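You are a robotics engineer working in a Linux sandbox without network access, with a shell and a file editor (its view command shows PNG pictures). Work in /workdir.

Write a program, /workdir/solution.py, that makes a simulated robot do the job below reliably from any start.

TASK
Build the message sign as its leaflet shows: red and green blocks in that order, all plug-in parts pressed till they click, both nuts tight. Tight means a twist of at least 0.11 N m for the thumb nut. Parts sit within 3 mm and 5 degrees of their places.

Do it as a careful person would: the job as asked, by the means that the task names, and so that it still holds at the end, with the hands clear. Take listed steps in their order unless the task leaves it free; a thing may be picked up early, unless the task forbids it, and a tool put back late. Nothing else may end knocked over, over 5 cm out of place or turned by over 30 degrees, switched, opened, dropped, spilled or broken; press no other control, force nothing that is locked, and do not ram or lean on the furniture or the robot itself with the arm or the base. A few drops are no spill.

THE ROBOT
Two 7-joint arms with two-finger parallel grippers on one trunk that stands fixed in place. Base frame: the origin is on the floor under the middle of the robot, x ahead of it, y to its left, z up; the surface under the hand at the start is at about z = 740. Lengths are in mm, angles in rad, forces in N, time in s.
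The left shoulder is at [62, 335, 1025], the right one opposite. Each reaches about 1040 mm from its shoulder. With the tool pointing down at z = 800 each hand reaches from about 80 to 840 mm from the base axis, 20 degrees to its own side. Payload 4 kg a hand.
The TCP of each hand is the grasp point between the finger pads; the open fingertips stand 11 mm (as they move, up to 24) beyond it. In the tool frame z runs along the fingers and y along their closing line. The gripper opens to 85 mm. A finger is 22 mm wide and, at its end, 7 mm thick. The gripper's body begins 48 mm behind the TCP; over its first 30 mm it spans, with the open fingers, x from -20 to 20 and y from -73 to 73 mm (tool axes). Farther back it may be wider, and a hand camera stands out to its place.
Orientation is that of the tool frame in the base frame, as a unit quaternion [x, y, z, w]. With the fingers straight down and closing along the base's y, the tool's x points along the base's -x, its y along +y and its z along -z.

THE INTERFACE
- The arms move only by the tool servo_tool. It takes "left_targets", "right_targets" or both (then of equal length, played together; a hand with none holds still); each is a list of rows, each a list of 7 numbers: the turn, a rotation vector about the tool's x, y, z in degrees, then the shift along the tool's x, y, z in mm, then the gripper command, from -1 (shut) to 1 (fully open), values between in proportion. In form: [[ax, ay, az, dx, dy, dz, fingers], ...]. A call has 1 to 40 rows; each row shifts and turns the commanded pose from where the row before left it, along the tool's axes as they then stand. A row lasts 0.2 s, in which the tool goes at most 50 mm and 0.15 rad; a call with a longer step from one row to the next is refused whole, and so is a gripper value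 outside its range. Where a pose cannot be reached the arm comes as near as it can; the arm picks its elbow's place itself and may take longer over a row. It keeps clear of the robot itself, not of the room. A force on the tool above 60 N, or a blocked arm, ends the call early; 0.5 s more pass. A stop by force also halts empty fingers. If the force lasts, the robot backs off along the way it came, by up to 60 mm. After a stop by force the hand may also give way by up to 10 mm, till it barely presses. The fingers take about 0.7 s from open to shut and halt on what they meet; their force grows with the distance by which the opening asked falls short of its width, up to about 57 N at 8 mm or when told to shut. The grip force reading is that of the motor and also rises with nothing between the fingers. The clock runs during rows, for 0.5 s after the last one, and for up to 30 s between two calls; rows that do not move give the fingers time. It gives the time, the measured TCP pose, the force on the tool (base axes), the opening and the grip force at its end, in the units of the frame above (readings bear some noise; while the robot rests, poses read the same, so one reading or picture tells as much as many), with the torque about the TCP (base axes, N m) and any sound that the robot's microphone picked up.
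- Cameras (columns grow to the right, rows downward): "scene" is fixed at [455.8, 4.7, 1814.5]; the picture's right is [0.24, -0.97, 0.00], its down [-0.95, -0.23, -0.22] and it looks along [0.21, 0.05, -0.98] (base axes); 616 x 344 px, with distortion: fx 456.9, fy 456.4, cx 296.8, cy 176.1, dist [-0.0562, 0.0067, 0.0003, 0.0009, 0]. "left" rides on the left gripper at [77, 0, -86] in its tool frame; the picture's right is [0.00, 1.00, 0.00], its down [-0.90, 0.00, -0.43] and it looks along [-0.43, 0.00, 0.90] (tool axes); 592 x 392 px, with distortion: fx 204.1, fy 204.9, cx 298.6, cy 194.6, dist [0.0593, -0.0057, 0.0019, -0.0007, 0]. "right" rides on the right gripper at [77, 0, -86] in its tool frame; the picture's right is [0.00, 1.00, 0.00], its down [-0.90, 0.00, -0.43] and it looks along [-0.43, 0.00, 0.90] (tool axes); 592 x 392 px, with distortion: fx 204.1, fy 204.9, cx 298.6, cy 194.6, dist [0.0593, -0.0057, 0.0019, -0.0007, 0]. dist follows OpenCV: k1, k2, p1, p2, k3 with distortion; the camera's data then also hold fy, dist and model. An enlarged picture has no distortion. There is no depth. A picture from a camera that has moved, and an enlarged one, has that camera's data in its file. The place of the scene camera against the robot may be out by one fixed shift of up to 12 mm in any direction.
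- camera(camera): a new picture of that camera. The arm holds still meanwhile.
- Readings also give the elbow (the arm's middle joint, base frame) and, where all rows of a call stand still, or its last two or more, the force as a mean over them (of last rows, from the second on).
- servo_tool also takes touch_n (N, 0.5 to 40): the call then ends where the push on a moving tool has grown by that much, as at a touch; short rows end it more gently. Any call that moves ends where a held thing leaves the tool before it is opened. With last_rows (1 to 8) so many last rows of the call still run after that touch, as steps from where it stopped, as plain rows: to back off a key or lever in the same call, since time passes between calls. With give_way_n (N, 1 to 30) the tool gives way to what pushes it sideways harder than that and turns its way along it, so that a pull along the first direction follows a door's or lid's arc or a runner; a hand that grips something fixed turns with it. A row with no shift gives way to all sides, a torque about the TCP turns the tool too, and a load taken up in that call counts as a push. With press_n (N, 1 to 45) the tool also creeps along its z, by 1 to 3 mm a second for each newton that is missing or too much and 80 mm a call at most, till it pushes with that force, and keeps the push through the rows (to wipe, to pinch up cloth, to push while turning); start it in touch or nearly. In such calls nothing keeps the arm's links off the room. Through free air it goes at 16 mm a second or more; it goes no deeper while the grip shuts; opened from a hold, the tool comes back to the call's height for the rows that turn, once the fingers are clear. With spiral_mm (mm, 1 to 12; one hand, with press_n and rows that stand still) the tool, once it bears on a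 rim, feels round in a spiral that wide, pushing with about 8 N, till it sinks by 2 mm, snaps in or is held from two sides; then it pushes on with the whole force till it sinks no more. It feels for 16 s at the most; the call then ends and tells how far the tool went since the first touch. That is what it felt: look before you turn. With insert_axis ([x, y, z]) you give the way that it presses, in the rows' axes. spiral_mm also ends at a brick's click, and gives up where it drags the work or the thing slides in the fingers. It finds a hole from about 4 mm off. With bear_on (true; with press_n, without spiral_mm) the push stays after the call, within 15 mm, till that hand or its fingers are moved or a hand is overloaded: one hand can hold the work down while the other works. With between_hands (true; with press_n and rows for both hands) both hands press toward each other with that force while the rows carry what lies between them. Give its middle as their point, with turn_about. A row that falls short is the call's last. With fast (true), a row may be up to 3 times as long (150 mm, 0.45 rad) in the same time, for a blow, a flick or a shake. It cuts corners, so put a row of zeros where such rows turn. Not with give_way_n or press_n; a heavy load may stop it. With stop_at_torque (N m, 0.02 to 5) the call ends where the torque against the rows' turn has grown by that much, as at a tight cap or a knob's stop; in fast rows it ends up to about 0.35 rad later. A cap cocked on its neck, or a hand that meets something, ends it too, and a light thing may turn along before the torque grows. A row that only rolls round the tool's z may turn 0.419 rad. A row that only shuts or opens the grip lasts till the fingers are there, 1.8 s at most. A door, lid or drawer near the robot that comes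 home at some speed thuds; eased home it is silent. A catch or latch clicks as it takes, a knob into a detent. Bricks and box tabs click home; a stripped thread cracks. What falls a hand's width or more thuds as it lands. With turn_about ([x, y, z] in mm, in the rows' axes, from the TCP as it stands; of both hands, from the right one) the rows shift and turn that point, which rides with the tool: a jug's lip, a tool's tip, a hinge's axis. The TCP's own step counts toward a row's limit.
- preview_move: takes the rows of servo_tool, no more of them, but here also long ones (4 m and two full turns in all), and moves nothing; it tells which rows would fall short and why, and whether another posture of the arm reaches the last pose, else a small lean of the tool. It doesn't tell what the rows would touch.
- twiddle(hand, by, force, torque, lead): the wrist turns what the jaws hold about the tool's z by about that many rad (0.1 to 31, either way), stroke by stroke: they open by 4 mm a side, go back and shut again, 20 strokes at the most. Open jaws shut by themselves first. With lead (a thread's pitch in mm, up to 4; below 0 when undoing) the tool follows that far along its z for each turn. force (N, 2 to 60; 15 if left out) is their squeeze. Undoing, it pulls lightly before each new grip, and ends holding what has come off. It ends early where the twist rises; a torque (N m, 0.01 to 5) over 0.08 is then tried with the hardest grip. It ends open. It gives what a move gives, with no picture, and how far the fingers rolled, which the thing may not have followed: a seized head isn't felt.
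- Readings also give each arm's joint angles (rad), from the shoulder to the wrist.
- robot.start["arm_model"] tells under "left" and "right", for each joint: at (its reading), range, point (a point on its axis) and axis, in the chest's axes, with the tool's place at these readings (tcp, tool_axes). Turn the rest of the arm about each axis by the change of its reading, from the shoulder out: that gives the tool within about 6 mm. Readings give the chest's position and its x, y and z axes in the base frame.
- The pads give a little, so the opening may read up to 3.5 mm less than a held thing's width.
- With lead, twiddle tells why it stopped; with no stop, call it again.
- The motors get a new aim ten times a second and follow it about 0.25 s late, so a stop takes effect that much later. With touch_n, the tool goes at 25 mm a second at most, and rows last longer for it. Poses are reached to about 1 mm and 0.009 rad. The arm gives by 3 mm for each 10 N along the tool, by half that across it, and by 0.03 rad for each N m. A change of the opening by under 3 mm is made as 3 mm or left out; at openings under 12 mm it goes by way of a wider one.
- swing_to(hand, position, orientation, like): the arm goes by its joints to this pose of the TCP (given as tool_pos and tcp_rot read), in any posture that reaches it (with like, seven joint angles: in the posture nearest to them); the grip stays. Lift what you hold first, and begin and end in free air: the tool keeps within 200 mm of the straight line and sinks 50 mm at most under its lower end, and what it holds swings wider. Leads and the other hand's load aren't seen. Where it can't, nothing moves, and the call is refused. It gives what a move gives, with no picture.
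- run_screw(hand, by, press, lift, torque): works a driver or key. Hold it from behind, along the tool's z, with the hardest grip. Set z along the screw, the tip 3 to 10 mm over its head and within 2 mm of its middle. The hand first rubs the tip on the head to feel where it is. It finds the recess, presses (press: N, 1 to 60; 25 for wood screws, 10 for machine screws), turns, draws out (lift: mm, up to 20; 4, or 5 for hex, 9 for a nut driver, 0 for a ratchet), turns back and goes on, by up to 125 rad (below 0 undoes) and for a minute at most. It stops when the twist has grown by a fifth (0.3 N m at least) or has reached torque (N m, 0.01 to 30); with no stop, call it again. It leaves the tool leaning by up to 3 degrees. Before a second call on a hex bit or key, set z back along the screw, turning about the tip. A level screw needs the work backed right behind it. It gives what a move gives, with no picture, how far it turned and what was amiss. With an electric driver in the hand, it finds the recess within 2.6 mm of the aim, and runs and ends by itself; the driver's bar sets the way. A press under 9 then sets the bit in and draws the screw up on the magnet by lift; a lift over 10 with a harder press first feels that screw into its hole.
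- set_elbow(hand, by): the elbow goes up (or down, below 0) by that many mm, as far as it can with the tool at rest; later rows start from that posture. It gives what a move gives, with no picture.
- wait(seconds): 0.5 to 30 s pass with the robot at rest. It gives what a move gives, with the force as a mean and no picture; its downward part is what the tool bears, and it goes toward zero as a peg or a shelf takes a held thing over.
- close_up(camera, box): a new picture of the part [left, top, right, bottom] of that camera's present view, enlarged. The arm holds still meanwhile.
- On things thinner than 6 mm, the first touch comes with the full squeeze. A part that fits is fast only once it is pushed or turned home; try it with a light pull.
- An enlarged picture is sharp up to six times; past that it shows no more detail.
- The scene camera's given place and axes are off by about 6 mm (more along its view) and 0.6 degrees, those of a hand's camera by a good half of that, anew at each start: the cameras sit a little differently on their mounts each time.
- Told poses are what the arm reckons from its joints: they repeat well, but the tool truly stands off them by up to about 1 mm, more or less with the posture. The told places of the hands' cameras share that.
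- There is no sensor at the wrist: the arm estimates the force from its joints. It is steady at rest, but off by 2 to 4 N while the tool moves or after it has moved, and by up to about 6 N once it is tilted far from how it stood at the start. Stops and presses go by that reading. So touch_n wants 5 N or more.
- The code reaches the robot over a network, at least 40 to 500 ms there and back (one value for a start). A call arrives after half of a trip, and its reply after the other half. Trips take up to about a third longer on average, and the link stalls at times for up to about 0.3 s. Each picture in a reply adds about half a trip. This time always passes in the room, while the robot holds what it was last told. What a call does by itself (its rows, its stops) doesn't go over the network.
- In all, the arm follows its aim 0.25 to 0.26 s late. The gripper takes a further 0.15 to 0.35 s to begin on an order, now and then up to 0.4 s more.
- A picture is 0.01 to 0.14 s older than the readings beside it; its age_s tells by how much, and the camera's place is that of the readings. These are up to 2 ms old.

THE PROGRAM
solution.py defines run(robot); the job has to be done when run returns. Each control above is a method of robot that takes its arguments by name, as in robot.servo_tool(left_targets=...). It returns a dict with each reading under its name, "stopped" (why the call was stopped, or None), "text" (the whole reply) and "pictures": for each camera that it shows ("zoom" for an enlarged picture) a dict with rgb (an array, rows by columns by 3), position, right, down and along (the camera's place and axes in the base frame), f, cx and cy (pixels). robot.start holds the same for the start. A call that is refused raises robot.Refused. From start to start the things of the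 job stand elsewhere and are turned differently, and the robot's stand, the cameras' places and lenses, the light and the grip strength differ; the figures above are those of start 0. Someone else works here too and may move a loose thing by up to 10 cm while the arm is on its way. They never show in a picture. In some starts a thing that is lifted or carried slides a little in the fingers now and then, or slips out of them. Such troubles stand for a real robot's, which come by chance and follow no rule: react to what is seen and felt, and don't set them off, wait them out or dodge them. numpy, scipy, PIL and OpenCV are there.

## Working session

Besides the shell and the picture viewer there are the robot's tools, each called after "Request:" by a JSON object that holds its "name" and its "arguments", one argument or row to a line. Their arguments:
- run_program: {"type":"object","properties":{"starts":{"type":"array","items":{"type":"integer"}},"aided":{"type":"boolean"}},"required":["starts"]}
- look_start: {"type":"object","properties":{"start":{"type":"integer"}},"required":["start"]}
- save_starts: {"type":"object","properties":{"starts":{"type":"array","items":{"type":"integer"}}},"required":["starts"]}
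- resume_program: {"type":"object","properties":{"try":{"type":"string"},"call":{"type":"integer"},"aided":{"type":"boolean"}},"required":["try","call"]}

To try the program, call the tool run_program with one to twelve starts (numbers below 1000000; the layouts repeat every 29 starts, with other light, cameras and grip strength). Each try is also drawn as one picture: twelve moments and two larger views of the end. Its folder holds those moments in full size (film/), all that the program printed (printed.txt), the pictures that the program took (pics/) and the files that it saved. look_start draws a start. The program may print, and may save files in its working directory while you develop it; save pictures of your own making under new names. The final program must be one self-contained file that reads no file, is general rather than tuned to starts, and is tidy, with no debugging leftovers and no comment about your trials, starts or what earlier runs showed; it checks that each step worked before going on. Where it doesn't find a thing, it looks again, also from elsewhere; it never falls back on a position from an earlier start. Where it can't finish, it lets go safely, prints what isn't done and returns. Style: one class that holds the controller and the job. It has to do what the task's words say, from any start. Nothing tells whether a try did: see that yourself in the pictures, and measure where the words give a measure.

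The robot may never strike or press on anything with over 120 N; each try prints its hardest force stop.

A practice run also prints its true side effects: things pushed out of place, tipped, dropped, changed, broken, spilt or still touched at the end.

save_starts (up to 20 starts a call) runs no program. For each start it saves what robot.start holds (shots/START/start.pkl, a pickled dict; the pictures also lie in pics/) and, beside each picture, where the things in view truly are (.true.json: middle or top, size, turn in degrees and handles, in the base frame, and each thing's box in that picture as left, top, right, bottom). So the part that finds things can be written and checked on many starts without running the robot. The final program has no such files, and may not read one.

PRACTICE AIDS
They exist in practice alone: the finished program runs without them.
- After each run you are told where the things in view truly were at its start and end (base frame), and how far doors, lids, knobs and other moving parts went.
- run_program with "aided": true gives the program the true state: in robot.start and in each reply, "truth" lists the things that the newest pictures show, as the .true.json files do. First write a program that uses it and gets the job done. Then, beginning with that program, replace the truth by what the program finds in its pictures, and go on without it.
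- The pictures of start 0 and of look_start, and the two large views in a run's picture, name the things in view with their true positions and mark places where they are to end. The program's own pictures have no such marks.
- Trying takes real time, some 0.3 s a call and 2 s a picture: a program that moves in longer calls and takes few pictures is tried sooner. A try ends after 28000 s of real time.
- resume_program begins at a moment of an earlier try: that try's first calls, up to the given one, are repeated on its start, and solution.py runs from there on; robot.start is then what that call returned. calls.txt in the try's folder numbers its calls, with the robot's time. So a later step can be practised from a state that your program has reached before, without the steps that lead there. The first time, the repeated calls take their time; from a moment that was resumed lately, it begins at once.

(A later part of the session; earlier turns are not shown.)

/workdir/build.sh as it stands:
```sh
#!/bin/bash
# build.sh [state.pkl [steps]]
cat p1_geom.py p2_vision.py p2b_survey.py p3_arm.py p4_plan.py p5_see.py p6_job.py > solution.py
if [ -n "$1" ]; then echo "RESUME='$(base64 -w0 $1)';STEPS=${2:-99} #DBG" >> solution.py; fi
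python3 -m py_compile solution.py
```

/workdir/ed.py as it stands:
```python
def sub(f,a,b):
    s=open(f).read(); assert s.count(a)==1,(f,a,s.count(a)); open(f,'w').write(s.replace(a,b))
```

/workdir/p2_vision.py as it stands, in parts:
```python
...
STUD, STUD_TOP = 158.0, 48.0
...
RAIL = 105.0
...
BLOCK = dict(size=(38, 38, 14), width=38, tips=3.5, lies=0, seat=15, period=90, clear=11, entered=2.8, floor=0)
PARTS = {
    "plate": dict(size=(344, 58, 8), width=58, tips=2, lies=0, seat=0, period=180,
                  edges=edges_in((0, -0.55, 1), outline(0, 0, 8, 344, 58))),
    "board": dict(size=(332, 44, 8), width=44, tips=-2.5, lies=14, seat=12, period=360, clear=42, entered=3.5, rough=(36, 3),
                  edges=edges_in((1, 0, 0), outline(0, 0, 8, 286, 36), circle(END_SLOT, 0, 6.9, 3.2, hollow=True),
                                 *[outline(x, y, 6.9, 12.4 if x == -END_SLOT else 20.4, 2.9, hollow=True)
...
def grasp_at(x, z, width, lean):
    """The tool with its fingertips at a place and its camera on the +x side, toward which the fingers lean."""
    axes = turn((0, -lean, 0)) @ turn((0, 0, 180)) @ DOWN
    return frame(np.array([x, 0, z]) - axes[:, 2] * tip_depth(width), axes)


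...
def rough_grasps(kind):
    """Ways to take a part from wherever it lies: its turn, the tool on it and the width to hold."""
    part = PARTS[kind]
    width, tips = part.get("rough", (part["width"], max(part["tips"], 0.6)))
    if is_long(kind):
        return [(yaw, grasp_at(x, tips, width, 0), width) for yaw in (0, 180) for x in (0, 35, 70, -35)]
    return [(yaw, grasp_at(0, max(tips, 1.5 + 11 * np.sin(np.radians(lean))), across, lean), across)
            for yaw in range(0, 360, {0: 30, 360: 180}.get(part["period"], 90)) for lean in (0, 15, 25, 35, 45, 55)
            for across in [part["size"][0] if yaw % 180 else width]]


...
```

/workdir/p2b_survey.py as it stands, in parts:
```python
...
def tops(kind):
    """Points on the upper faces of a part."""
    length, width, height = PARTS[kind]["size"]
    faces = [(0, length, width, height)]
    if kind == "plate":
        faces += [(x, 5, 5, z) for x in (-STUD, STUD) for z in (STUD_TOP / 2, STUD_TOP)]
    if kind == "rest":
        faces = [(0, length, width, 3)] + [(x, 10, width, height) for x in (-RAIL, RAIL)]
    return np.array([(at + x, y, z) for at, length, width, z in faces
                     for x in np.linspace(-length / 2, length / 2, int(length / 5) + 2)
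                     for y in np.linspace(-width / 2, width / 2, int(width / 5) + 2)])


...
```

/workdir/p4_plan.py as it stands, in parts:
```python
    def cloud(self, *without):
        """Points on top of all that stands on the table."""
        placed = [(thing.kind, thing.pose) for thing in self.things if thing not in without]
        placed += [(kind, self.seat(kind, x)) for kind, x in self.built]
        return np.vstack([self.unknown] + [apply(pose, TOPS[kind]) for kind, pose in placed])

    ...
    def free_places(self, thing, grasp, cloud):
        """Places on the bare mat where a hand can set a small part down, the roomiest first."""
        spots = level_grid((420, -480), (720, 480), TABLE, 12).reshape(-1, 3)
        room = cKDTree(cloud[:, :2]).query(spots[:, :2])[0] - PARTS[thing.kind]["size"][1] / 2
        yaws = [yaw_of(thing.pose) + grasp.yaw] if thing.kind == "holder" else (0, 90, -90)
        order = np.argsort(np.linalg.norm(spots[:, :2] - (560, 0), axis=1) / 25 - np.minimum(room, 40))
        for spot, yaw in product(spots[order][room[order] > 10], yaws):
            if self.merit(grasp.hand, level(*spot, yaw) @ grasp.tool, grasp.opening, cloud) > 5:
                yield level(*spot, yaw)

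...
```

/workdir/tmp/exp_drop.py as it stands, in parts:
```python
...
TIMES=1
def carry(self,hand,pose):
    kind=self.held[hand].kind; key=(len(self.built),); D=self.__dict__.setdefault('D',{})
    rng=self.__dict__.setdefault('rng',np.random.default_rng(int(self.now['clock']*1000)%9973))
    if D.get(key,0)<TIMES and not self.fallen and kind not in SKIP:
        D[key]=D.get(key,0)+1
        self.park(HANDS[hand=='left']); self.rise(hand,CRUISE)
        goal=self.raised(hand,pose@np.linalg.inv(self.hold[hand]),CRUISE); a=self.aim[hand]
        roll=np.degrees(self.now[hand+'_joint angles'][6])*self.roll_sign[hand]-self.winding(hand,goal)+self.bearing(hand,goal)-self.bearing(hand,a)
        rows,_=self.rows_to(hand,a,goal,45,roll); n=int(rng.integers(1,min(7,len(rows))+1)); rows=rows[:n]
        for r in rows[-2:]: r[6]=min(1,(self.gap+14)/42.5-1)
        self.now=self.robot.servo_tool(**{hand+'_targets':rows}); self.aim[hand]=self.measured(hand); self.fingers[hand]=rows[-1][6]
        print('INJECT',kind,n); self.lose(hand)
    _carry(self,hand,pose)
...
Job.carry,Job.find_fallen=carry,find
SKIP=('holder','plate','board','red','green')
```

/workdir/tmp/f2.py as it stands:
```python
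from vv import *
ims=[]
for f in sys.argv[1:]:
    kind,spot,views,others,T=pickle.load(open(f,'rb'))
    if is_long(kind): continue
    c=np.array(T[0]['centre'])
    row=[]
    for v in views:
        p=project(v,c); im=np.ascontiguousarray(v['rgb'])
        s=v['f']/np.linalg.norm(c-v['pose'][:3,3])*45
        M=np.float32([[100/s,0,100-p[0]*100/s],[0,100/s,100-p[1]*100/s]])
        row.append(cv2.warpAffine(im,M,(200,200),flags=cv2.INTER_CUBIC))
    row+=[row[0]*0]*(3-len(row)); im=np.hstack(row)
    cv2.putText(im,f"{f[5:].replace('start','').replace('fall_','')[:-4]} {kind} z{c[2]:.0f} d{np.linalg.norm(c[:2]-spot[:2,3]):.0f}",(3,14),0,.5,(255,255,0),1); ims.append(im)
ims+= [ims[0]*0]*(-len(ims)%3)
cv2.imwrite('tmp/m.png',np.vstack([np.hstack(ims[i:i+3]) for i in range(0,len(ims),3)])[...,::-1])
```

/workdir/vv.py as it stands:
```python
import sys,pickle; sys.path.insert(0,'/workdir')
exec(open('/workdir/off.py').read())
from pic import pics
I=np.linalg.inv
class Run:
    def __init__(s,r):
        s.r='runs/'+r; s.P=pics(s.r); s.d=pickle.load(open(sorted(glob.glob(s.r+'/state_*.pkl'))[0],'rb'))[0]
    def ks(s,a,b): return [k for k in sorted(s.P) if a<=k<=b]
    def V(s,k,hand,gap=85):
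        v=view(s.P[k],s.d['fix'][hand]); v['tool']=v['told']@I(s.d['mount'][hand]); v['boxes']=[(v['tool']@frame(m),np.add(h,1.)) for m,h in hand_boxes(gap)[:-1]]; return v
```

Request:
{"name": "run_program", "arguments": {
  "starts": [111,113,116,118],
  "aided": true
}}

```text
start 111: the program ran to its end; ended at 909 s after 464 calls; force stops 0; side effects: none; picture: runs/055_start111/film.png
truly, at the start (base frame, mm): sign back plate middle [633.0, 30.0, 764.0], turned -87.0 degrees; driver board middle [522.0, 228.0, 758.0], turned -88.0 degrees; sign surround middle [538.0, -132.0, 752.0], turned -89.0 degrees; sign window middle [819.0, 233.0, 755.0], turned -79.0 degrees; sign bezel middle [778.0, -165.0, 756.0], turned -90.0 degrees; green dot matrix block middle [595.0, 412.0, 747.0], turned -133.0 degrees; red dot matrix block middle [609.0, 277.0, 747.0], turned -155.0 degrees; red dot matrix block middle [638.0, -243.0, 747.0], turned 96.0 degrees; green dot matrix block middle [544.0, -363.0, 747.0], turned -163.0 degrees; red dot matrix block middle [677.0, 407.0, 747.0], turned 51.0 degrees; red dot matrix block middle [701.0, 257.0, 747.0], turned -164.0 degrees; controller card middle [854.0, -132.0, 747.0], turned -2.0 degrees; buzzer middle [682.0, -347.0, 748.0], turned -9.0 degrees; thumb nut middle [488.0, -339.0, 747.0], turned -120.0 degrees; thumb nut middle [724.0, 112.0, 747.0], turned 121.0 degrees; parts rest middle [522.0, 228.0, 747.0], turned -88.0 degrees
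truly, at the end (base frame, mm): sign back plate middle [632.0, 31.0, 764.0], turned -86.0 degrees; driver board middle [632.0, 31.0, 756.0], turned -86.0 degrees; sign surround middle [538.0, -132.0, 752.0], turned -89.0 degrees; sign window middle [819.0, 233.0, 755.0], turned -79.0 degrees; sign bezel middle [778.0, -165.0, 756.0], turned -90.0 degrees; green dot matrix block middle [626.0, 127.0, 762.0], turned 94.0 degrees; red dot matrix block middle [631.0, 50.0, 762.0], turned 94.0 degrees; red dot matrix block middle [636.0, -27.0, 762.0], turned 94.0 degrees; green dot matrix block middle [633.0, 11.0, 762.0], turned -86.0 degrees; red dot matrix block middle [638.0, -66.0, 762.0], turned -86.0 degrees; red dot matrix block middle [629.0, 89.0, 762.0], turned 94.0 degrees; controller card middle [854.0, -132.0, 747.0], turned -2.0 degrees; buzzer middle [578.0, -130.0, 748.0], turned -25.0 degrees; thumb nut middle [488.0, -339.0, 747.0], turned -120.0 degrees; thumb nut middle [724.0, 112.0, 747.0], turned 121.0 degrees; power lead middle [619.0, -525.0, 743.0]
SHORT left stopped in row 1 (left hand): the held thing left the tool; the commanded pose is now the measured one [ 0.13  0.16 -0.19] 0.25787833776982616 41 [0.405, 1.185, -0.579, 0.7, 0.543, 1.354, 0.742] [420.1, 183.0, 1187.0] [-1.7, -1.2, 0.7] ['stopped in row 1 (left hand): the held thing left the tool; the commanded pose is now the measured one']
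Trouble: the driver board slipped.
Trouble: the buzzer slipped.
Trouble: the buzzer cannot be taken where it lies.
Trouble: the buzzer cannot be taken where it lies.
Trouble: the buzzer cannot be taken where it lies.
Trouble: the buzzer cannot be taken where it lies.
Trouble: the buzzer cannot be taken where it lies.
Stopped. Not fitted: buzzer, controller card, surround, window, bezel, thumb nut, thumb nut.

start 113: the program ran to its end; ended at 862 s after 496 calls; force stops 0; side effects: none; picture: runs/055_start113/film.png
truly, at the start (base frame, mm): sign back plate middle [705.0, 18.0, 764.0], turned -90.0 degrees; driver board middle [586.0, 267.0, 758.0], turned -93.0 degrees; sign surround middle [559.0, -113.0, 752.0], turned -95.0 degrees; sign window middle [849.0, 250.0, 755.0], turned -85.0 degrees; sign bezel middle [844.0, -161.0, 756.0], turned -86.0 degrees; green dot matrix block middle [755.0, 330.0, 747.0], turned -103.0 degrees; red dot matrix block middle [750.0, 249.0, 747.0], turned 127.0 degrees; red dot matrix block middle [758.0, -219.0, 747.0], turned 94.0 degrees; green dot matrix block middle [771.0, -378.0, 747.0], turned -83.0 degrees; red dot matrix block middle [693.0, 321.0, 747.0], turned -89.0 degrees; red dot matrix block middle [717.0, 392.0, 747.0], turned -90.0 degrees; controller card middle [655.0, -198.0, 747.0], turned 67.0 degrees; buzzer middle [639.0, -105.0, 748.0], turned 49.0 degrees; thumb nut middle [647.0, -298.0, 747.0], turned 76.0 degrees; thumb nut middle [688.0, -244.0, 747.0], turned -1.0 degrees; parts rest middle [586.0, 267.0, 747.0], turned -93.0 degrees
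truly, at the end (base frame, mm): sign back plate middle [655.0, 93.0, 764.0], turned -96.0 degrees; driver board middle [655.0, 93.0, 756.0], turned -96.0 degrees; sign surround middle [559.0, -113.0, 752.0], turned -95.0 degrees; sign window middle [849.0, 250.0, 755.0], turned -85.0 degrees; sign bezel middle [844.0, -161.0, 756.0], turned -86.0 degrees; green dot matrix block middle [665.0, 190.0, 762.0], turned 84.0 degrees; red dot matrix block middle [657.0, 113.0, 762.0], turned 84.0 degrees; red dot matrix block middle [644.0, -3.0, 762.0], turned 84.0 degrees; green dot matrix block middle [653.0, 74.0, 762.0], turned -96.0 degrees; red dot matrix block middle [661.0, 151.0, 762.0], turned -96.0 degrees; red dot matrix block middle [649.0, 36.0, 762.0], turned 84.0 degrees; controller card middle [655.0, -198.0, 747.0], turned 67.0 degrees; buzzer middle [590.0, -239.0, 749.0], turned 57.0 degrees; thumb nut middle [647.0, -298.0, 747.0], turned 76.0 degrees; thumb nut middle [688.0, -244.0, 747.0], turned -1.0 degrees; power lead middle [669.0, -525.0, 743.0]
Trouble: the buzzer slipped.
Trouble: the buzzer cannot be taken where it lies.
Trouble: the buzzer cannot be taken where it lies.
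Trouble: the buzzer cannot be taken where it lies.
Trouble: the buzzer cannot be taken where it lies.
Trouble: the buzzer is not where it was seen.
Trouble: the buzzer is not where it was seen.
Trouble: the buzzer cannot be taken where it lies.
Trouble: the buzzer is not where it was seen.
Trouble: the buzzer is not where it was seen.
Stopped. Not fitted: buzzer, controller card, surround, window, bezel, thumb nut, thumb nut.

start 116: the program ran to its end; ended at 1641 s after 847 calls; force stops 3, the hardest at 60 N; side effects: none; picture: runs/055_start116/film.png
truly, at the start (base frame, mm): sign back plate middle [665.0, -13.0, 764.0], turned -83.0 degrees; driver board middle [503.0, 236.0, 758.0], turned -92.0 degrees; sign surround middle [488.0, -163.0, 752.0], turned -90.0 degrees; sign window middle [791.0, 254.0, 755.0], turned -100.0 degrees; sign bezel middle [784.0, -171.0, 756.0], turned -90.0 degrees; green dot matrix block middle [595.0, 409.0, 747.0], turned 109.0 degrees; red dot matrix block middle [676.0, 381.0, 747.0], turned -37.0 degrees; red dot matrix block middle [570.0, -224.0, 747.0], turned -148.0 degrees; green dot matrix block middle [603.0, -322.0, 747.0], turned -35.0 degrees; red dot matrix block middle [600.0, 216.0, 747.0], turned -115.0 degrees; red dot matrix block middle [631.0, 282.0, 747.0], turned -91.0 degrees; controller card middle [543.0, -418.0, 747.0], turned 74.0 degrees; buzzer middle [548.0, -4.0, 748.0], turned 95.0 degrees; thumb nut middle [854.0, -69.0, 747.0], turned 180.0 degrees; thumb nut middle [692.0, -428.0, 747.0], turned -108.0 degrees; parts rest middle [503.0, 236.0, 747.0], turned -92.0 degrees
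truly, at the end (base frame, mm): sign back plate middle [636.0, -7.0, 764.0], turned -84.0 degrees; driver board middle [636.0, -7.0, 756.0], turned -84.0 degrees; sign surround middle [488.0, -163.0, 752.0], turned -90.0 degrees; sign window middle [791.0, 254.0, 755.0], turned -100.0 degrees; sign bezel middle [784.0, -171.0, 756.0], turned -90.0 degrees; green dot matrix block middle [625.0, 89.0, 762.0], turned 97.0 degrees; red dot matrix block middle [646.0, -104.0, 762.0], turned 96.0 degrees; red dot matrix block middle [634.0, 12.0, 762.0], turned -84.0 degrees; green dot matrix block middle [638.0, -26.0, 762.0], turned 96.0 degrees; red dot matrix block middle [630.0, 51.0, 762.0], turned 96.0 degrees; red dot matrix block middle [642.0, -65.0, 762.0], turned -84.0 degrees; controller card middle [543.0, -418.0, 747.0], turned 74.0 degrees; buzzer middle [547.0, 47.0, 748.0], turned -177.0 degrees; thumb nut middle [854.0, -69.0, 747.0], turned 180.0 degrees; thumb nut middle [692.0, -428.0, 747.0], turned -108.0 degrees; power lead middle [619.0, -525.0, 743.0]
o far: 2, the hardest at 60 Nclock: 1037.2', 'stops so far: 2, the hardest at 60 N']
SHORT left  [ 3.16  1.12 -2.39] 0.21618537876518465 121 [0.077, 0.958, -0.6, 1.175, 0.534, 1.157, 0.778] [401.9, 310.1, 1270.0] [-0.4, -0.8, -0.8] ['stops so far: 2, the hardest at 60 Nclock: 1100.2', 'stops so far: 2, the hardest at 60 N']
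Trouble: the buzzer has shifted in the fingers.
SHORT left  [ 3.62  0.95 -2.7 ] 0.32413892247381476 128 [0.056, 1.016, -0.628, 1.21, 0.599, 1.091, 0.738] [415.1, 315.8, 1249.9] [-0.1, 1.8, -1.4] ['stops so far: 2, the hardest at 60 Nclock: 1223.8', 'stops so far: 2, the hardest at 60 N']
SHORT left  [ 1.65  6.45 -5.3 ] 0.023094522913654686 127 [0.077, 0.998, -0.559, 1.22, 0.532, 1.068, 0.784] [411.1, 309.0, 1256.0] [1.8, -0.8, -3.3] ['stops so far: 2, the hardest at 60 Nclock: 1274.2', 'stops so far: 2, the hardest at 60 N']
SHORT left  [ 3.61  0.68 -5.8 ] 0.24472798696409337 127 [0.108, 0.99, -0.506, 1.211, 0.489, 1.056, 0.803] [409.0, 298.0, 1258.0] [0.4, 0.5, 1.0] ['stops so far: 2, the hardest at 60 Nclock: 1318.6', 'stops so far: 2, the hardest at 60 N']
SHORT left  [ 3.68 -0.55 -5.51] 0.31198382977941297 127 [0.129, 0.983, -0.466, 1.206, 0.449, 1.049, 0.826] [405.9, 291.1, 1260.0] [0.9, 0.2, 0.3] ['stops so far: 2, the hardest at 60 Nclock: 1362.7', 'stops so far: 2, the hardest at 60 N']
SHORT left  [ 3.67 -0.36 -5.  ] 0.20555822652956182 127 [0.143, 0.976, -0.435, 1.211, 0.419, 1.038, 0.846] [403.8, 287.0, 1263.0] [1.3, 0.1, -1.1] ['stops so far: 2, the hardest at 60 Nclock: 1406.5', 'stops so far: 2, the hardest at 60 N']
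SHORT left  [ 3.5   0.76 -4.91] 0.2204841118069566 126 [0.152, 0.976, -0.41, 1.199, 0.391, 1.047, 0.869] [403.9, 282.9, 1262.8] [1.1, 0.1, -0.1] ['stops so far: 2, the hardest at 60 Nclock: 1450.4', 'stops so far: 2, the hardest at 60 N']
Trouble: the buzzer has shifted in the fingers.
SHORT left stopped in row 4 (left hand): the force on the tool passed its limit at 60 N (the readings are from after the stop); the commanded pose is now the measured one [9.09 3.   4.31] 1.220791070569891 137 [0.072, 1.009, -0.569, 1.257, 0.572, 1.012, 0.745] [414.0, 311.0, 1251.9] [2.6, 0.9, 2.3] ['stops so far: 3, the hardest at 60 N', 'stopped in row 4 (left hand): the force on the tool passed its limit at 60 N (the readings are from after the stop); the commanded pose is now the mea']
Trouble: the buzzer has shifted in the fingers.
Stopped. Not fitted: buzzer, controller card, surround, window, bezel, thumb nut, thumb nut.

start 118: the program ran to its end; ended at 954 s after 513 calls; force stops 0; side effects: sign card is still touched; picture: runs/055_start118/film.png
truly, at the start (base frame, mm): sign back plate middle [644.0, 0.0, 764.0], turned -90.0 degrees; driver board middle [466.0, 205.0, 758.0], turned -96.0 degrees; sign surround middle [480.0, -215.0, 752.0], turned -90.0 degrees; sign window middle [728.0, 175.0, 755.0], turned -90.0 degrees; sign bezel middle [733.0, -195.0, 756.0], turned -91.0 degrees; green dot matrix block middle [627.0, 279.0, 747.0], turned -174.0 degrees; red dot matrix block middle [598.0, 342.0, 747.0], turned 55.0 degrees; red dot matrix block middle [413.0, -233.0, 747.0], turned 79.0 degrees; green dot matrix block middle [453.0, -470.0, 747.0], turned 97.0 degrees; red dot matrix block middle [563.0, 225.0, 747.0], turned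 1.0 degrees; red dot matrix block middle [631.0, 209.0, 747.0], turned -5.0 degrees; controller card middle [559.0, -336.0, 747.0], turned 83.0 degrees; buzzer middle [700.0, -450.0, 748.0], turned 150.0 degrees; thumb nut middle [544.0, -133.0, 747.0], turned -177.0 degrees; thumb nut middle [631.0, -267.0, 747.0], turned -143.0 degrees; buzzer holder middle [640.0, -320.0, 745.0], turned -90.0 degrees
truly, at the end (base frame, mm): sign back plate middle [644.0, -1.0, 764.0], turned -90.0 degrees; driver board middle [644.0, 0.0, 756.0], turned -90.0 degrees; sign surround middle [480.0, -215.0, 752.0], turned -90.0 degrees; sign window middle [728.0, 175.0, 755.0], turned -90.0 degrees; sign bezel middle [733.0, -195.0, 756.0], turned -91.0 degrees; green dot matrix block middle [644.0, 97.0, 762.0], turned 90.0 degrees; red dot matrix block middle [643.0, -97.0, 762.0], turned 90.0 degrees; red dot matrix block middle [644.0, -59.0, 762.0], turned 90.0 degrees; green dot matrix block middle [644.0, -20.0, 762.0], turned -90.0 degrees; red dot matrix block middle [644.0, 58.0, 762.0], turned -90.0 degrees; red dot matrix block middle [644.0, 19.0, 762.0], turned 90.0 degrees; controller card middle [430.0, -522.0, 976.0], turned 90.0 degrees; buzzer middle [644.0, 132.0, 762.0], turned -9.0 degrees; thumb nut middle [544.0, -133.0, 747.0], turned -177.0 degrees; thumb nut middle [631.0, -267.0, 747.0], turned -143.0 degrees; power lead middle [569.0, -575.0, 743.0]
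Trouble: the buzzer slipped.
Trouble: the controller card slipped.
Trouble: the fingers missed the controller card.
Trouble: no controller card is in sight.
Trouble: no controller card is in sight.
Trouble: no controller card is in sight.
Trouble: no controller card is in sight.
Stopped. Not fitted: controller card, surround, window, bezel, thumb nut, thumb nut.
```

```bash
cd /workdir; for s in 111 113 116 118; do echo "#### $s"; sed -n '/INJECT/,$p' runs/055_start$s/log.txt | grep -v -E "rough|flat|^stock|label|SHORT|locate toppled" | cut -c1-170 | head -$([ $s = 118 ] && echo 50 || echo 24); done; ./px tmp/f2.py $(for s in 111 113 116 118; do ls -v runs/055_start$s/fall_*.pkl | head -4; done)
```

```text
#### 111
INJECT buzzer 6
Trouble: the buzzer slipped.
  FALLEN buzzer 0.82 [ 577.4 -129.6  740. ] 0.0 [ 0. -0.] spot [ 572. -118.]
  TRUTH [([578.0, -130.0, 748.0], [18.0, 18.0, 15.0])] found mid [ 577.4 -129.6  747.5]
== step buzzer 132 t 684 call 361
  locate buzzer 0.62 0.91 [ 576.7 -129.5  740.1] 0.0
  locate buzzer 0.82 0.91 [ 576.  -129.5  740.1] 0.0
Trouble: the buzzer cannot be taken where it lies.
== step buzzer 132 t 734 call 384
  locate buzzer 0.62 0.91 [ 576.7 -129.6  740.1] 0.0
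  locate buzzer 0.82 0.86 [ 576.2 -129.3  740.1] -0.0
Trouble: the buzzer cannot be taken where it lies.
== step buzzer 132 t 784 call 407
  locate buzzer 0.6 0.9 [ 576.7 -129.5  740.1] 0.0
  locate buzzer 0.81 0.85 [ 576.1 -129.5  740.1] 0.0
  locate buzzer 0.65 0.9 [ 576.7 -129.6  740.1] 0.0
  locate buzzer 0.83 0.89 [ 575.9 -129.5  740.1] -0.0
Trouble: the buzzer cannot be taken where it lies.
== step buzzer 132 t 837 call 434
  locate buzzer 0.62 0.89 [ 576.5 -129.7  740.1] 0.0
  locate buzzer 0.81 0.86 [ 576.  -129.4  740.1] -0.0
Trouble: the buzzer cannot be taken where it lies.
== step buzzer 132 t 884 call 457
  locate buzzer 0.63 0.88 [ 576.6 -129.5  740.1] 0.0
#### 113
INJECT buzzer 2
Trouble: the buzzer slipped.
  FALLEN buzzer 0.71 [656.3  47.3 752.6] -0.0 [-0.1  0. ] spot [627. -69.]
  TRUTH [([590.0, -239.0, 749.0], [18.0, 18.0, 15.0])] found mid [656.3  47.3 760.1]
Trouble: the buzzer cannot be taken where it lies.
  FALLEN buzzer 0.62 [655.3  42.2 753. ] -0.0 [-0.2  0.4] spot [656.  47.]
  TRUTH [([590.0, -239.0, 749.0], [18.0, 18.0, 15.0])] found mid [655.3  42.2 760.5]
Trouble: the buzzer cannot be taken where it lies.
  FALLEN buzzer 0.7 [656.  42. 753.] -0.0 [ 0.6 -0.3] spot [655.  42.]
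  TRUTH [([590.0, -239.0, 749.0], [18.0, 18.0, 15.0])] found mid [656.   42.  760.5]
Trouble: the buzzer cannot be taken where it lies.
== step buzzer 132 t 584 call 367
Trouble: the buzzer cannot be taken where it lies.
== step buzzer 132 t 620 call 385
  locate buzzer 0.54 0.49 [ 583.1 -236.2  740. ] -0.0
  locate buzzer 0.55 0.33 [ 586.2 -237.4  740. ] 0.0
  locate buzzer 0.52 0.49 [ 588.1 -238.8  740. ] -0.0
Trouble: the buzzer is not where it was seen.
  FALLEN toppled 0.46 [ 587.2 -237.9  740. ] 150.0 [0. 0.] spot [ 586. -238.]
  TRUTH [([590.0, -239.0, 749.0], [18.0, 18.0, 15.0])] found mid None
== step buzzer 132 t 696 call 420
  locate buzzer 0.31 0.44 [ 875.4 -557.5  740. ] 0.0
  locate buzzer 0.25 0.31 [ 865.2 -561.8  740. ] 0.0
  locate buzzer 0.22 0.29 [ 872.4 -549.3  740. ] -0.0
#### 116
INJECT buzzer 6
Trouble: the buzzer slipped.
  FALLEN buzzer 0.72 [552.4 110.1 737.1] -0.0 [0.5 1.1] spot [610. 122.]
  TRUTH [([552.0, 110.0, 748.0], [18.0, 18.0, 15.0])] found mid [552.4 109.9 744.6]
pick buzzer left 9.9 0 [-0.   0.6 -0.4] None
  taken 0.76 [ 0.68  0.39 -0.01] [-0.02  0.    0.  ]
  held 0.76 [-0.07 -0.01 -0.06] [-0.02  0.08 -0.  ] [0.76, 0.75, 0.14, 0.0]
  put buzzer 8.3 0.3
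  put buzzer -2.5 0.4
== step buzzer 132 t 654 call 396
  locate buzzer 0.74 0.69 [552.5  47.2 739.9] 30.0
  locate buzzer 0.68 0.7 [553.1  46.7 739.8] 30.0
pick buzzer left 10.0 0 [ 0.5 -0.  -0.2] None
  taken 0.55 [ 0.35  0.57 -0.04] [-0.03 -0.03 -0.  ]
  held 0.62 [-0.05  0.17 -0.58] [-0.11 -0.13 -0.  ] [0.56, 0.62, 0.0, 0.0]
  sign 0.93 [635.8   -7.67 739.81] 96.21 [0.12 0.31 0.26]
lower buzzer left [-0.06 -0.65  4.13] True False 
lower buzzer left [2.34 1.45 4.03] False False None
  press 12 False 12.6 [-1.1, 3.0] [ 2.4  0.3 -0.2]
  press 22 False 21.3 [-2.7, 3.6] [ 2.4  0.3 -0.3]
  press 33 False 34.0 [-7.1, 6.7] [ 2.4  0.2 -0.3]
  press 45 False 45.5 [-9.9, 6.6] [ 2.3 -0.1 -1.9]
  press 45 False 44.3 [-6.9, 4.6] [ 2.3 -0.1 -2. ]
  press None False 47.7 [-5.0, 2.9] [ 2.2 -0.  -2. ]
#### 118
INJECT buzzer 3
Trouble: the buzzer slipped.
  FALLEN buzzer 1.0 [ 672.2 -363.3  740.8] -1.0 [ -1.2 -35. ] spot [ 662. -328.]
  TRUTH [([672.0, -358.0, 747.0], [18.0, 18.0, 15.0])] found mid [ 672.4 -358.7  746.7]
pick buzzer right 4.1 15 [-0.  -1.3  1.3] None
  taken 0.83 [-0.75  0.16  0.01] [0.04 0.02 0.  ]
  held 0.91 [0.4  0.05 0.67] [ 0.08 -0.41 -0.  ] [0.91, 0.91, 0.88, 0.56]
  put buzzer -0.7 0.4
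== step buzzer 132 t 626 call 360
  locate buzzer 0.85 0.96 [566.3   0.8 740.1] -90.0
  locate buzzer 0.86 0.99 [566.3   0.4 740.1] -90.0
pick buzzer left 10.0 0 [ 0.2  0.3 -0.2] None
  taken 0.86 [ 0.85  0.23 -0.02] [-0.01 -0.16  0.  ]
  held 1.0 [-0.    0.05 -0.26] [-0.07 -0.26 -0.  ] [1.0, 1.0, 0.0, 0.0]
  sign 0.81 [644.51  -0.46 739.89] 89.82 [0.12 0.29 0.27]
   settle [ 0.1  -0.86  0.11] [-0.06  0.08 -0.31]
   settle [ 0.2  -0.66  0.21] [0.1  0.24 0.02]
lower buzzer left [ 0.6  -0.36  1.01] False False 
  press 12 False 12.2 [-1.9, 0.2] [ 1.  -0.6  1.9]
  press 22 True 21.9 [-5.9, 0.5] [ 0.8 -0.8  0.9]
== step card -132 t 673 call 386
  locate card 0.84 1.0 [ 558.8 -336.2  739.9] 82.66
  locate card 0.72 0.79 [ 558.7 -336.1  740. ] 82.6
pick card right 9.5 0 [ 0.2  0.9 -0.4] None
  taken 0.77 [ 1.42 -0.   -0.03] [0.01 0.15 0.1 ]
INJECT card 5
Trouble: the controller card slipped.
  FALLEN card 0.65 [ 648.8 -213.4  740.1] 41.5 [ 0. -0.] spot [ 644. -152.]
  TRUTH [([649.0, -213.0, 747.0], [20.0, 38.0, 14.0])] found mid [ 648.8 -213.4  747. ]
== step card -132 t 758 call 426
  locate card 0.86 0.7 [ 649.6 -212.5  740.1] 42.01
  locate card 0.88 0.63 [ 647.4 -214.1  739.9] 41.94
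pick card right 9.8 0 [-0.3 -0.2 -0.1] None
  gap 28.5
Trouble: the fingers missed the controller card.
== step card -132 t 824 call 457
Trouble: no controller card is in sight.
== step card -132 t 863 call 475
Trouble: no controller card is in sight.
== step card -132 t 899 call 493
Trouble: no controller card is in sight.
== step card -132 t 938 call 511
Trouble: no controller card is in sight.
Stopped. Not fitted: controller card, surround, window, bezel, thumb nut, thumb nut.
```

View /workdir/tmp/m.png

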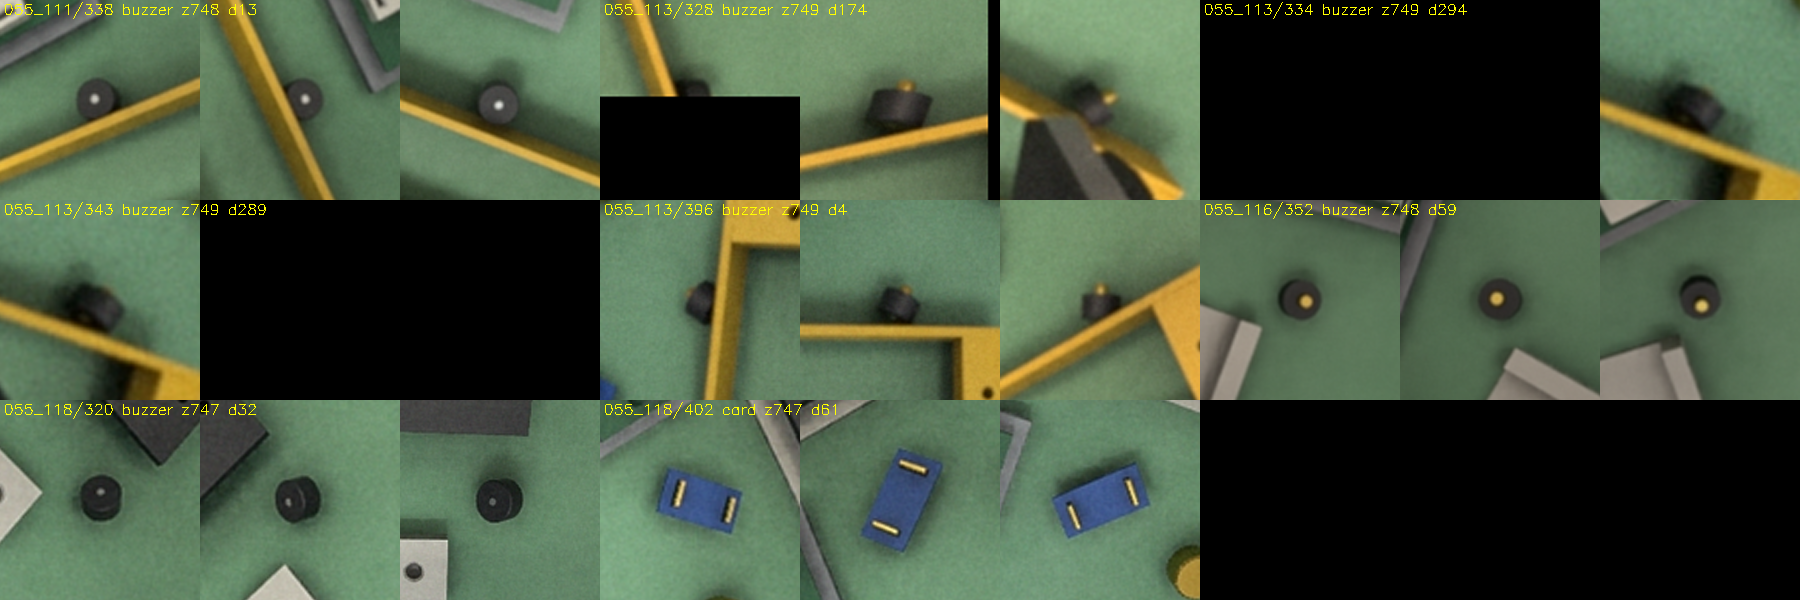

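```bash
cd /workdir; python3 - <<'E'
from ed import sub
sub('tmp/exp_drop.py',"SKIP=('holder','plate','board','red','green')","SKIP=('holder','plate','board','red','green','buzzer','card')")
sub('tmp/exp_drop.py',"if D.get(key,0)<TIMES and","if D.get(key,0)<TIMES+(kind=='nut') and")
sub('p2b_survey.py','''    faces = [(0, length, width, height)]
    if kind == "plate":
        faces += [(x, 5, 5, z) for x in (-STUD, STUD) for z in (STUD_TOP / 2, STUD_TOP)]
    if kind == "rest":
        faces = [(0, length, width, 3)] + [(x, 10, width, height) for x in (-RAIL, RAIL)]
    return np.array([(at + x, y, z) for at, length, width, z in faces
''','''    faces = [(0, 0, length, width, height)]
    if kind == "plate":
        faces += [(x, 0, 5, 5, z) for x in (-STUD, STUD) for z in (STUD_TOP / 2, STUD_TOP)]
    if kind == "rest":
        faces = [(0, 0, length, width, 3)] + [(x, 0, 10, width, height) for x in (-RAIL, RAIL)]
    if kind == "surround":
        faces = [(0, y, length, 4, z) for y in (-27, 27) for z in (height / 2, height)]
        faces += [(x, 0, 26, width, height) for x in (-159, 159)]
    return np.array([(along + x, across + y, z) for along, across, length, width, z in faces
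''')
sub('p4_plan.py','''        room = cKDTree(cloud[:, :2]).query(spots[:, :2])[0] - PARTS[thing.kind]["size"][1] / 2
''','''        room = cKDTree(cloud[:, :2]).query(spots[:, :2])[0] - BLOCK["width"] / 2
''')
sub('p2_vision.py','''    return [(yaw, grasp_at(0, max(tips, 1.5 + 11 * np.sin(np.radians(lean))), across, lean), across)
            for yaw in range(0, 360, {0: 30, 360: 180}.get(part["period"], 90)) for lean in (0, 15, 25, 35, 45, 55)
''','''    return [(yaw, grasp_at(x, max(tips, 1.5 + 11 * np.sin(np.radians(lean))), across, lean), across)
            for yaw in range(0, 360, {0: 30, 360: 180}.get(part["period"], 90))
            for x, lean in (*product([0], (0, 15, 25, 35, 45, 55)), (-6, 0), (6, 0))
''')
E
./build.sh; cat tmp/exp_drop.py >> solution.py
```

```text
(no output)
```

Request:
{"name": "run_program", "arguments": {
  "starts": [101,102,106],
  "aided": true
}}

```text
start 101: the program ran to its end; ended at 1199 s after 618 calls; force stops 1, the hardest at 60 N; side effects: none; picture: runs/056_start101/film.png
truly, at the start (base frame, mm): sign back plate middle [644.0, 21.0, 764.0], turned -97.0 degrees; driver board middle [532.0, 202.0, 758.0], turned -93.0 degrees; sign surround middle [535.0, -175.0, 752.0], turned -92.0 degrees; sign window middle [796.0, 247.0, 755.0], turned -89.0 degrees; sign bezel middle [782.0, -139.0, 756.0], turned -96.0 degrees; green dot matrix block middle [690.0, 347.0, 747.0], turned -60.0 degrees; red dot matrix block middle [617.0, 252.0, 747.0], turned 18.0 degrees; red dot matrix block middle [611.0, -327.0, 747.0], turned 162.0 degrees; green dot matrix block middle [631.0, -198.0, 747.0], turned -53.0 degrees; red dot matrix block middle [607.0, 357.0, 747.0], turned 55.0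 degrees; red dot matrix block middle [699.0, 254.0, 747.0], turned -105.0 degrees; controller card middle [473.0, -266.0, 747.0], turned -10.0 degrees; buzzer middle [470.0, -214.0, 748.0], turned -76.0 degrees; thumb nut middle [624.0, -386.0, 747.0], turned -179.0 degrees; thumb nut middle [524.0, -412.0, 747.0], turned 86.0 degrees; buzzer holder middle [690.0, -270.0, 745.0], turned -90.0 degrees
truly, at the end (base frame, mm): sign back plate middle [663.0, 17.0, 764.0], turned -91.0 degrees; driver board middle [664.0, 17.0, 756.0], turned -91.0 degrees; sign surround middle [664.0, 17.0, 760.0], turned -91.0 degrees; sign window middle [717.0, 144.0, 765.0], turned -94.0 degrees; sign bezel middle [782.0, -139.0, 756.0], turned -96.0 degrees; green dot matrix block middle [665.0, 114.0, 762.0], turned -91.0 degrees; red dot matrix block middle [664.0, 75.0, 762.0], turned -91.0 degrees; red dot matrix block middle [663.0, -41.0, 762.0], turned -91.0 degrees; green dot matrix block middle [663.0, -3.0, 762.0], turned 89.0 degrees; red dot matrix block middle [662.0, -80.0, 762.0], turned -91.0 degrees; red dot matrix block middle [664.0, 36.0, 762.0], turned 89.0 degrees; controller card middle [662.0, -115.0, 762.0], turned 89.0 degrees; buzzer middle [665.0, 149.0, 762.0], turned -106.0 degrees; thumb nut middle [624.0, -386.0, 747.0], turned -179.0 degrees; thumb nut middle [524.0, -412.0, 747.0], turned 86.0 degrees; power lead middle [619.0, -525.0, 743.0]
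Trouble: the fingers missed the red block.
Trouble: the surround slipped.
Trouble: the window slipped.
SHORT left  [-3.34 -4.54  7.88] 0.1946751793924418 78 [0.321, 1.1, -0.649, 0.911, 0.637, 1.236, 0.836] [416.1, 218.8, 1219.0] [0.4, -0.3, 0.9] ['stops so far: 1, the hardest at 60 Nclock: 806.9', 'stops so far: 1, the hardest at 60 N']
Trouble: the fingers missed the window.
Trouble: the fingers missed the window.
Trouble: the fingers missed the window.
Trouble: the window is not where it was seen.
Trouble: the window is not where it was seen.
Trouble: the window is not where it was seen.
Trouble: the window is not where it was seen.
Trouble: the window is not where it was seen.
Stopped. Not fitted: window, bezel, thumb nut, thumb nut.

start 102: the program ran to its end; ended at 1438 s after 778 calls; force stops 0; side effects: buzzer holder was pushed out of place; picture: runs/056_start102/film.png
truly, at the start (base frame, mm): sign back plate middle [714.0, -36.0, 764.0], turned -93.0 degrees; driver board middle [550.0, 140.0, 758.0], turned -88.0 degrees; sign surround middle [566.0, -245.0, 752.0], turned -88.0 degrees; sign window middle [862.0, 208.0, 755.0], turned -90.0 degrees; sign bezel middle [862.0, -235.0, 756.0], turned -89.0 degrees; green dot matrix block middle [651.0, 307.0, 747.0], turned -104.0 degrees; red dot matrix block middle [779.0, 328.0, 747.0], turned -144.0 degrees; red dot matrix block middle [643.0, -254.0, 747.0], turned 126.0 degrees; green dot matrix block middle [676.0, -348.0, 747.0], turned -66.0 degrees; red dot matrix block middle [649.0, 232.0, 747.0], turned -81.0 degrees; red dot matrix block middle [711.0, 215.0, 747.0], turned -97.0 degrees; controller card middle [762.0, -239.0, 747.0], turned -79.0 degrees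; buzzer middle [724.0, -456.0, 748.0], turned -97.0 degrees; thumb nut middle [503.0, -205.0, 747.0], turned -77.0 degrees; thumb nut middle [633.0, -85.0, 747.0], turned 136.0 degrees; parts rest middle [550.0, 140.0, 747.0], turned -88.0 degrees
truly, at the end (base frame, mm): sign back plate middle [684.0, -33.0, 764.0], turned -84.0 degrees; driver board middle [684.0, -33.0, 756.0], turned -84.0 degrees; sign surround middle [684.0, -33.0, 760.0], turned -84.0 degrees; sign window middle [684.0, -33.0, 773.0], turned -84.0 degrees; sign bezel middle [723.0, -241.0, 766.0], turned -98.0 degrees; green dot matrix block middle [674.0, 63.0, 762.0], turned 96.0 degrees; red dot matrix block middle [694.0, -130.0, 762.0], turned -84.0 degrees; red dot matrix block middle [682.0, -14.0, 762.0], turned -84.0 degrees; green dot matrix block middle [686.0, -53.0, 762.0], turned 96.0 degrees; red dot matrix block middle [678.0, 24.0, 762.0], turned -84.0 degrees; red dot matrix block middle [690.0, -91.0, 762.0], turned -84.0 degrees; controller card middle [698.0, -165.0, 762.0], turned 96.0 degrees; buzzer middle [671.0, 98.0, 762.0], turned -154.0 degrees; thumb nut middle [503.0, -205.0, 747.0], turned -77.0 degrees; thumb nut middle [633.0, -85.0, 747.0], turned 136.0 degrees; power lead middle [669.0, -575.0, 743.0]
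SHORT left stopped in row 4 (left hand): the arm was blocked (hand on something outside); the commanded pose is now the measured one [ 8.57 -5.04  7.7 ] 0.8243969419802978 86 [0.136, 1.14, -0.613, 0.949, 0.599, 1.187, 0.806] [438.1, 285.2, 1203.8] [-3.5, 1.4, 2.9] ['heard: snap', 'stops so far: 1', 'stopped in row 4 (left hand): the arm was blocked (hand on something outside); the commanded pose is now the measured one']
Trouble: the surround slipped.
Trouble: the window slipped.
Trouble: the bezel slipped.
Trouble: the bezel cannot be taken where it lies.
Trouble: the bezel cannot be taken where it lies.
Trouble: the bezel cannot be taken where it lies.
Trouble: the bezel is not where it was seen.
Trouble: the bezel is not where it was seen.
Trouble: the bezel is not where it was seen.
Trouble: the bezel is not where it was seen.
Trouble: the bezel is not where it was seen.
Stopped. Not fitted: bezel, thumb nut, thumb nut.

start 106: the program ran to its end; ended at 1084 s after 587 calls; force stops 0; side effects: none; picture: runs/056_start106/film.png
truly, at the start (base frame, mm): sign back plate middle [572.0, -95.0, 764.0], turned -94.0 degrees; driver board middle [411.0, 153.0, 758.0], turned -94.0 degrees; sign surround middle [424.0, -250.0, 752.0], turned -90.0 degrees; sign window middle [677.0, 162.0, 755.0], turned -87.0 degrees; sign bezel middle [683.0, -246.0, 756.0], turned -89.0 degrees; green dot matrix block middle [590.0, 212.0, 747.0], turned -152.0 degrees; red dot matrix block middle [512.0, 176.0, 747.0], turned 176.0 degrees; red dot matrix block middle [625.0, -462.0, 747.0], turned 81.0 degrees; green dot matrix block middle [641.0, -528.0, 747.0], turned -115.0 degrees; red dot matrix block middle [588.0, 290.0, 747.0], turned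 88.0 degrees; red dot matrix block middle [590.0, 118.0, 747.0], turned 73.0 degrees; controller card middle [358.0, -138.0, 747.0], turned 3.0 degrees; buzzer middle [511.0, -307.0, 748.0], turned -32.0 degrees; thumb nut middle [494.0, -185.0, 747.0], turned 141.0 degrees; thumb nut middle [540.0, -412.0, 747.0], turned 96.0 degrees; parts rest middle [411.0, 153.0, 747.0], turned -94.0 degrees
truly, at the end (base frame, mm): sign back plate middle [573.0, -96.0, 764.0], turned -94.0 degrees; driver board middle [572.0, -96.0, 756.0], turned -94.0 degrees; sign surround middle [573.0, -96.0, 760.0], turned -94.0 degrees; sign window middle [507.0, -82.0, 751.0], turned -96.0 degrees; sign bezel middle [683.0, -246.0, 756.0], turned -89.0 degrees; green dot matrix block middle [579.0, 1.0, 762.0], turned 86.0 degrees; red dot matrix block middle [574.0, -76.0, 762.0], turned 86.0 degrees; red dot matrix block middle [569.0, -154.0, 762.0], turned -94.0 degrees; green dot matrix block middle [571.0, -115.0, 762.0], turned -94.0 degrees; red dot matrix block middle [566.0, -192.0, 762.0], turned 86.0 degrees; red dot matrix block middle [576.0, -38.0, 762.0], turned 86.0 degrees; controller card middle [564.0, -227.0, 762.0], turned 86.0 degrees; buzzer middle [581.0, 36.0, 762.0], turned 53.0 degrees; thumb nut middle [494.0, -185.0, 747.0], turned 141.0 degrees; thumb nut middle [540.0, -412.0, 747.0], turned 96.0 degrees; power lead middle [519.0, -625.0, 743.0]
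Trouble: the surround slipped.
Trouble: the window slipped.
SHORT left  [-1.37 -1.4   5.98] 0.36723881143763853 178 [0.531, 0.826, -0.18, 1.454, 0.12, 0.843, -2.257] [329.0, 178.9, 1311.2] [0.1, 0.2, -1.0] []
Trouble: the fingers missed the window.
Trouble: the window cannot be taken where it lies.
Trouble: the window cannot be taken where it lies.
Trouble: the rest is no longer there.
Trouble: the rest is no longer there.
Trouble: the rest is no longer there.
Trouble: the rest is no longer there.
Trouble: the rest is no longer there.
Stopped. Not fitted: window, bezel, thumb nut, thumb nut.
```

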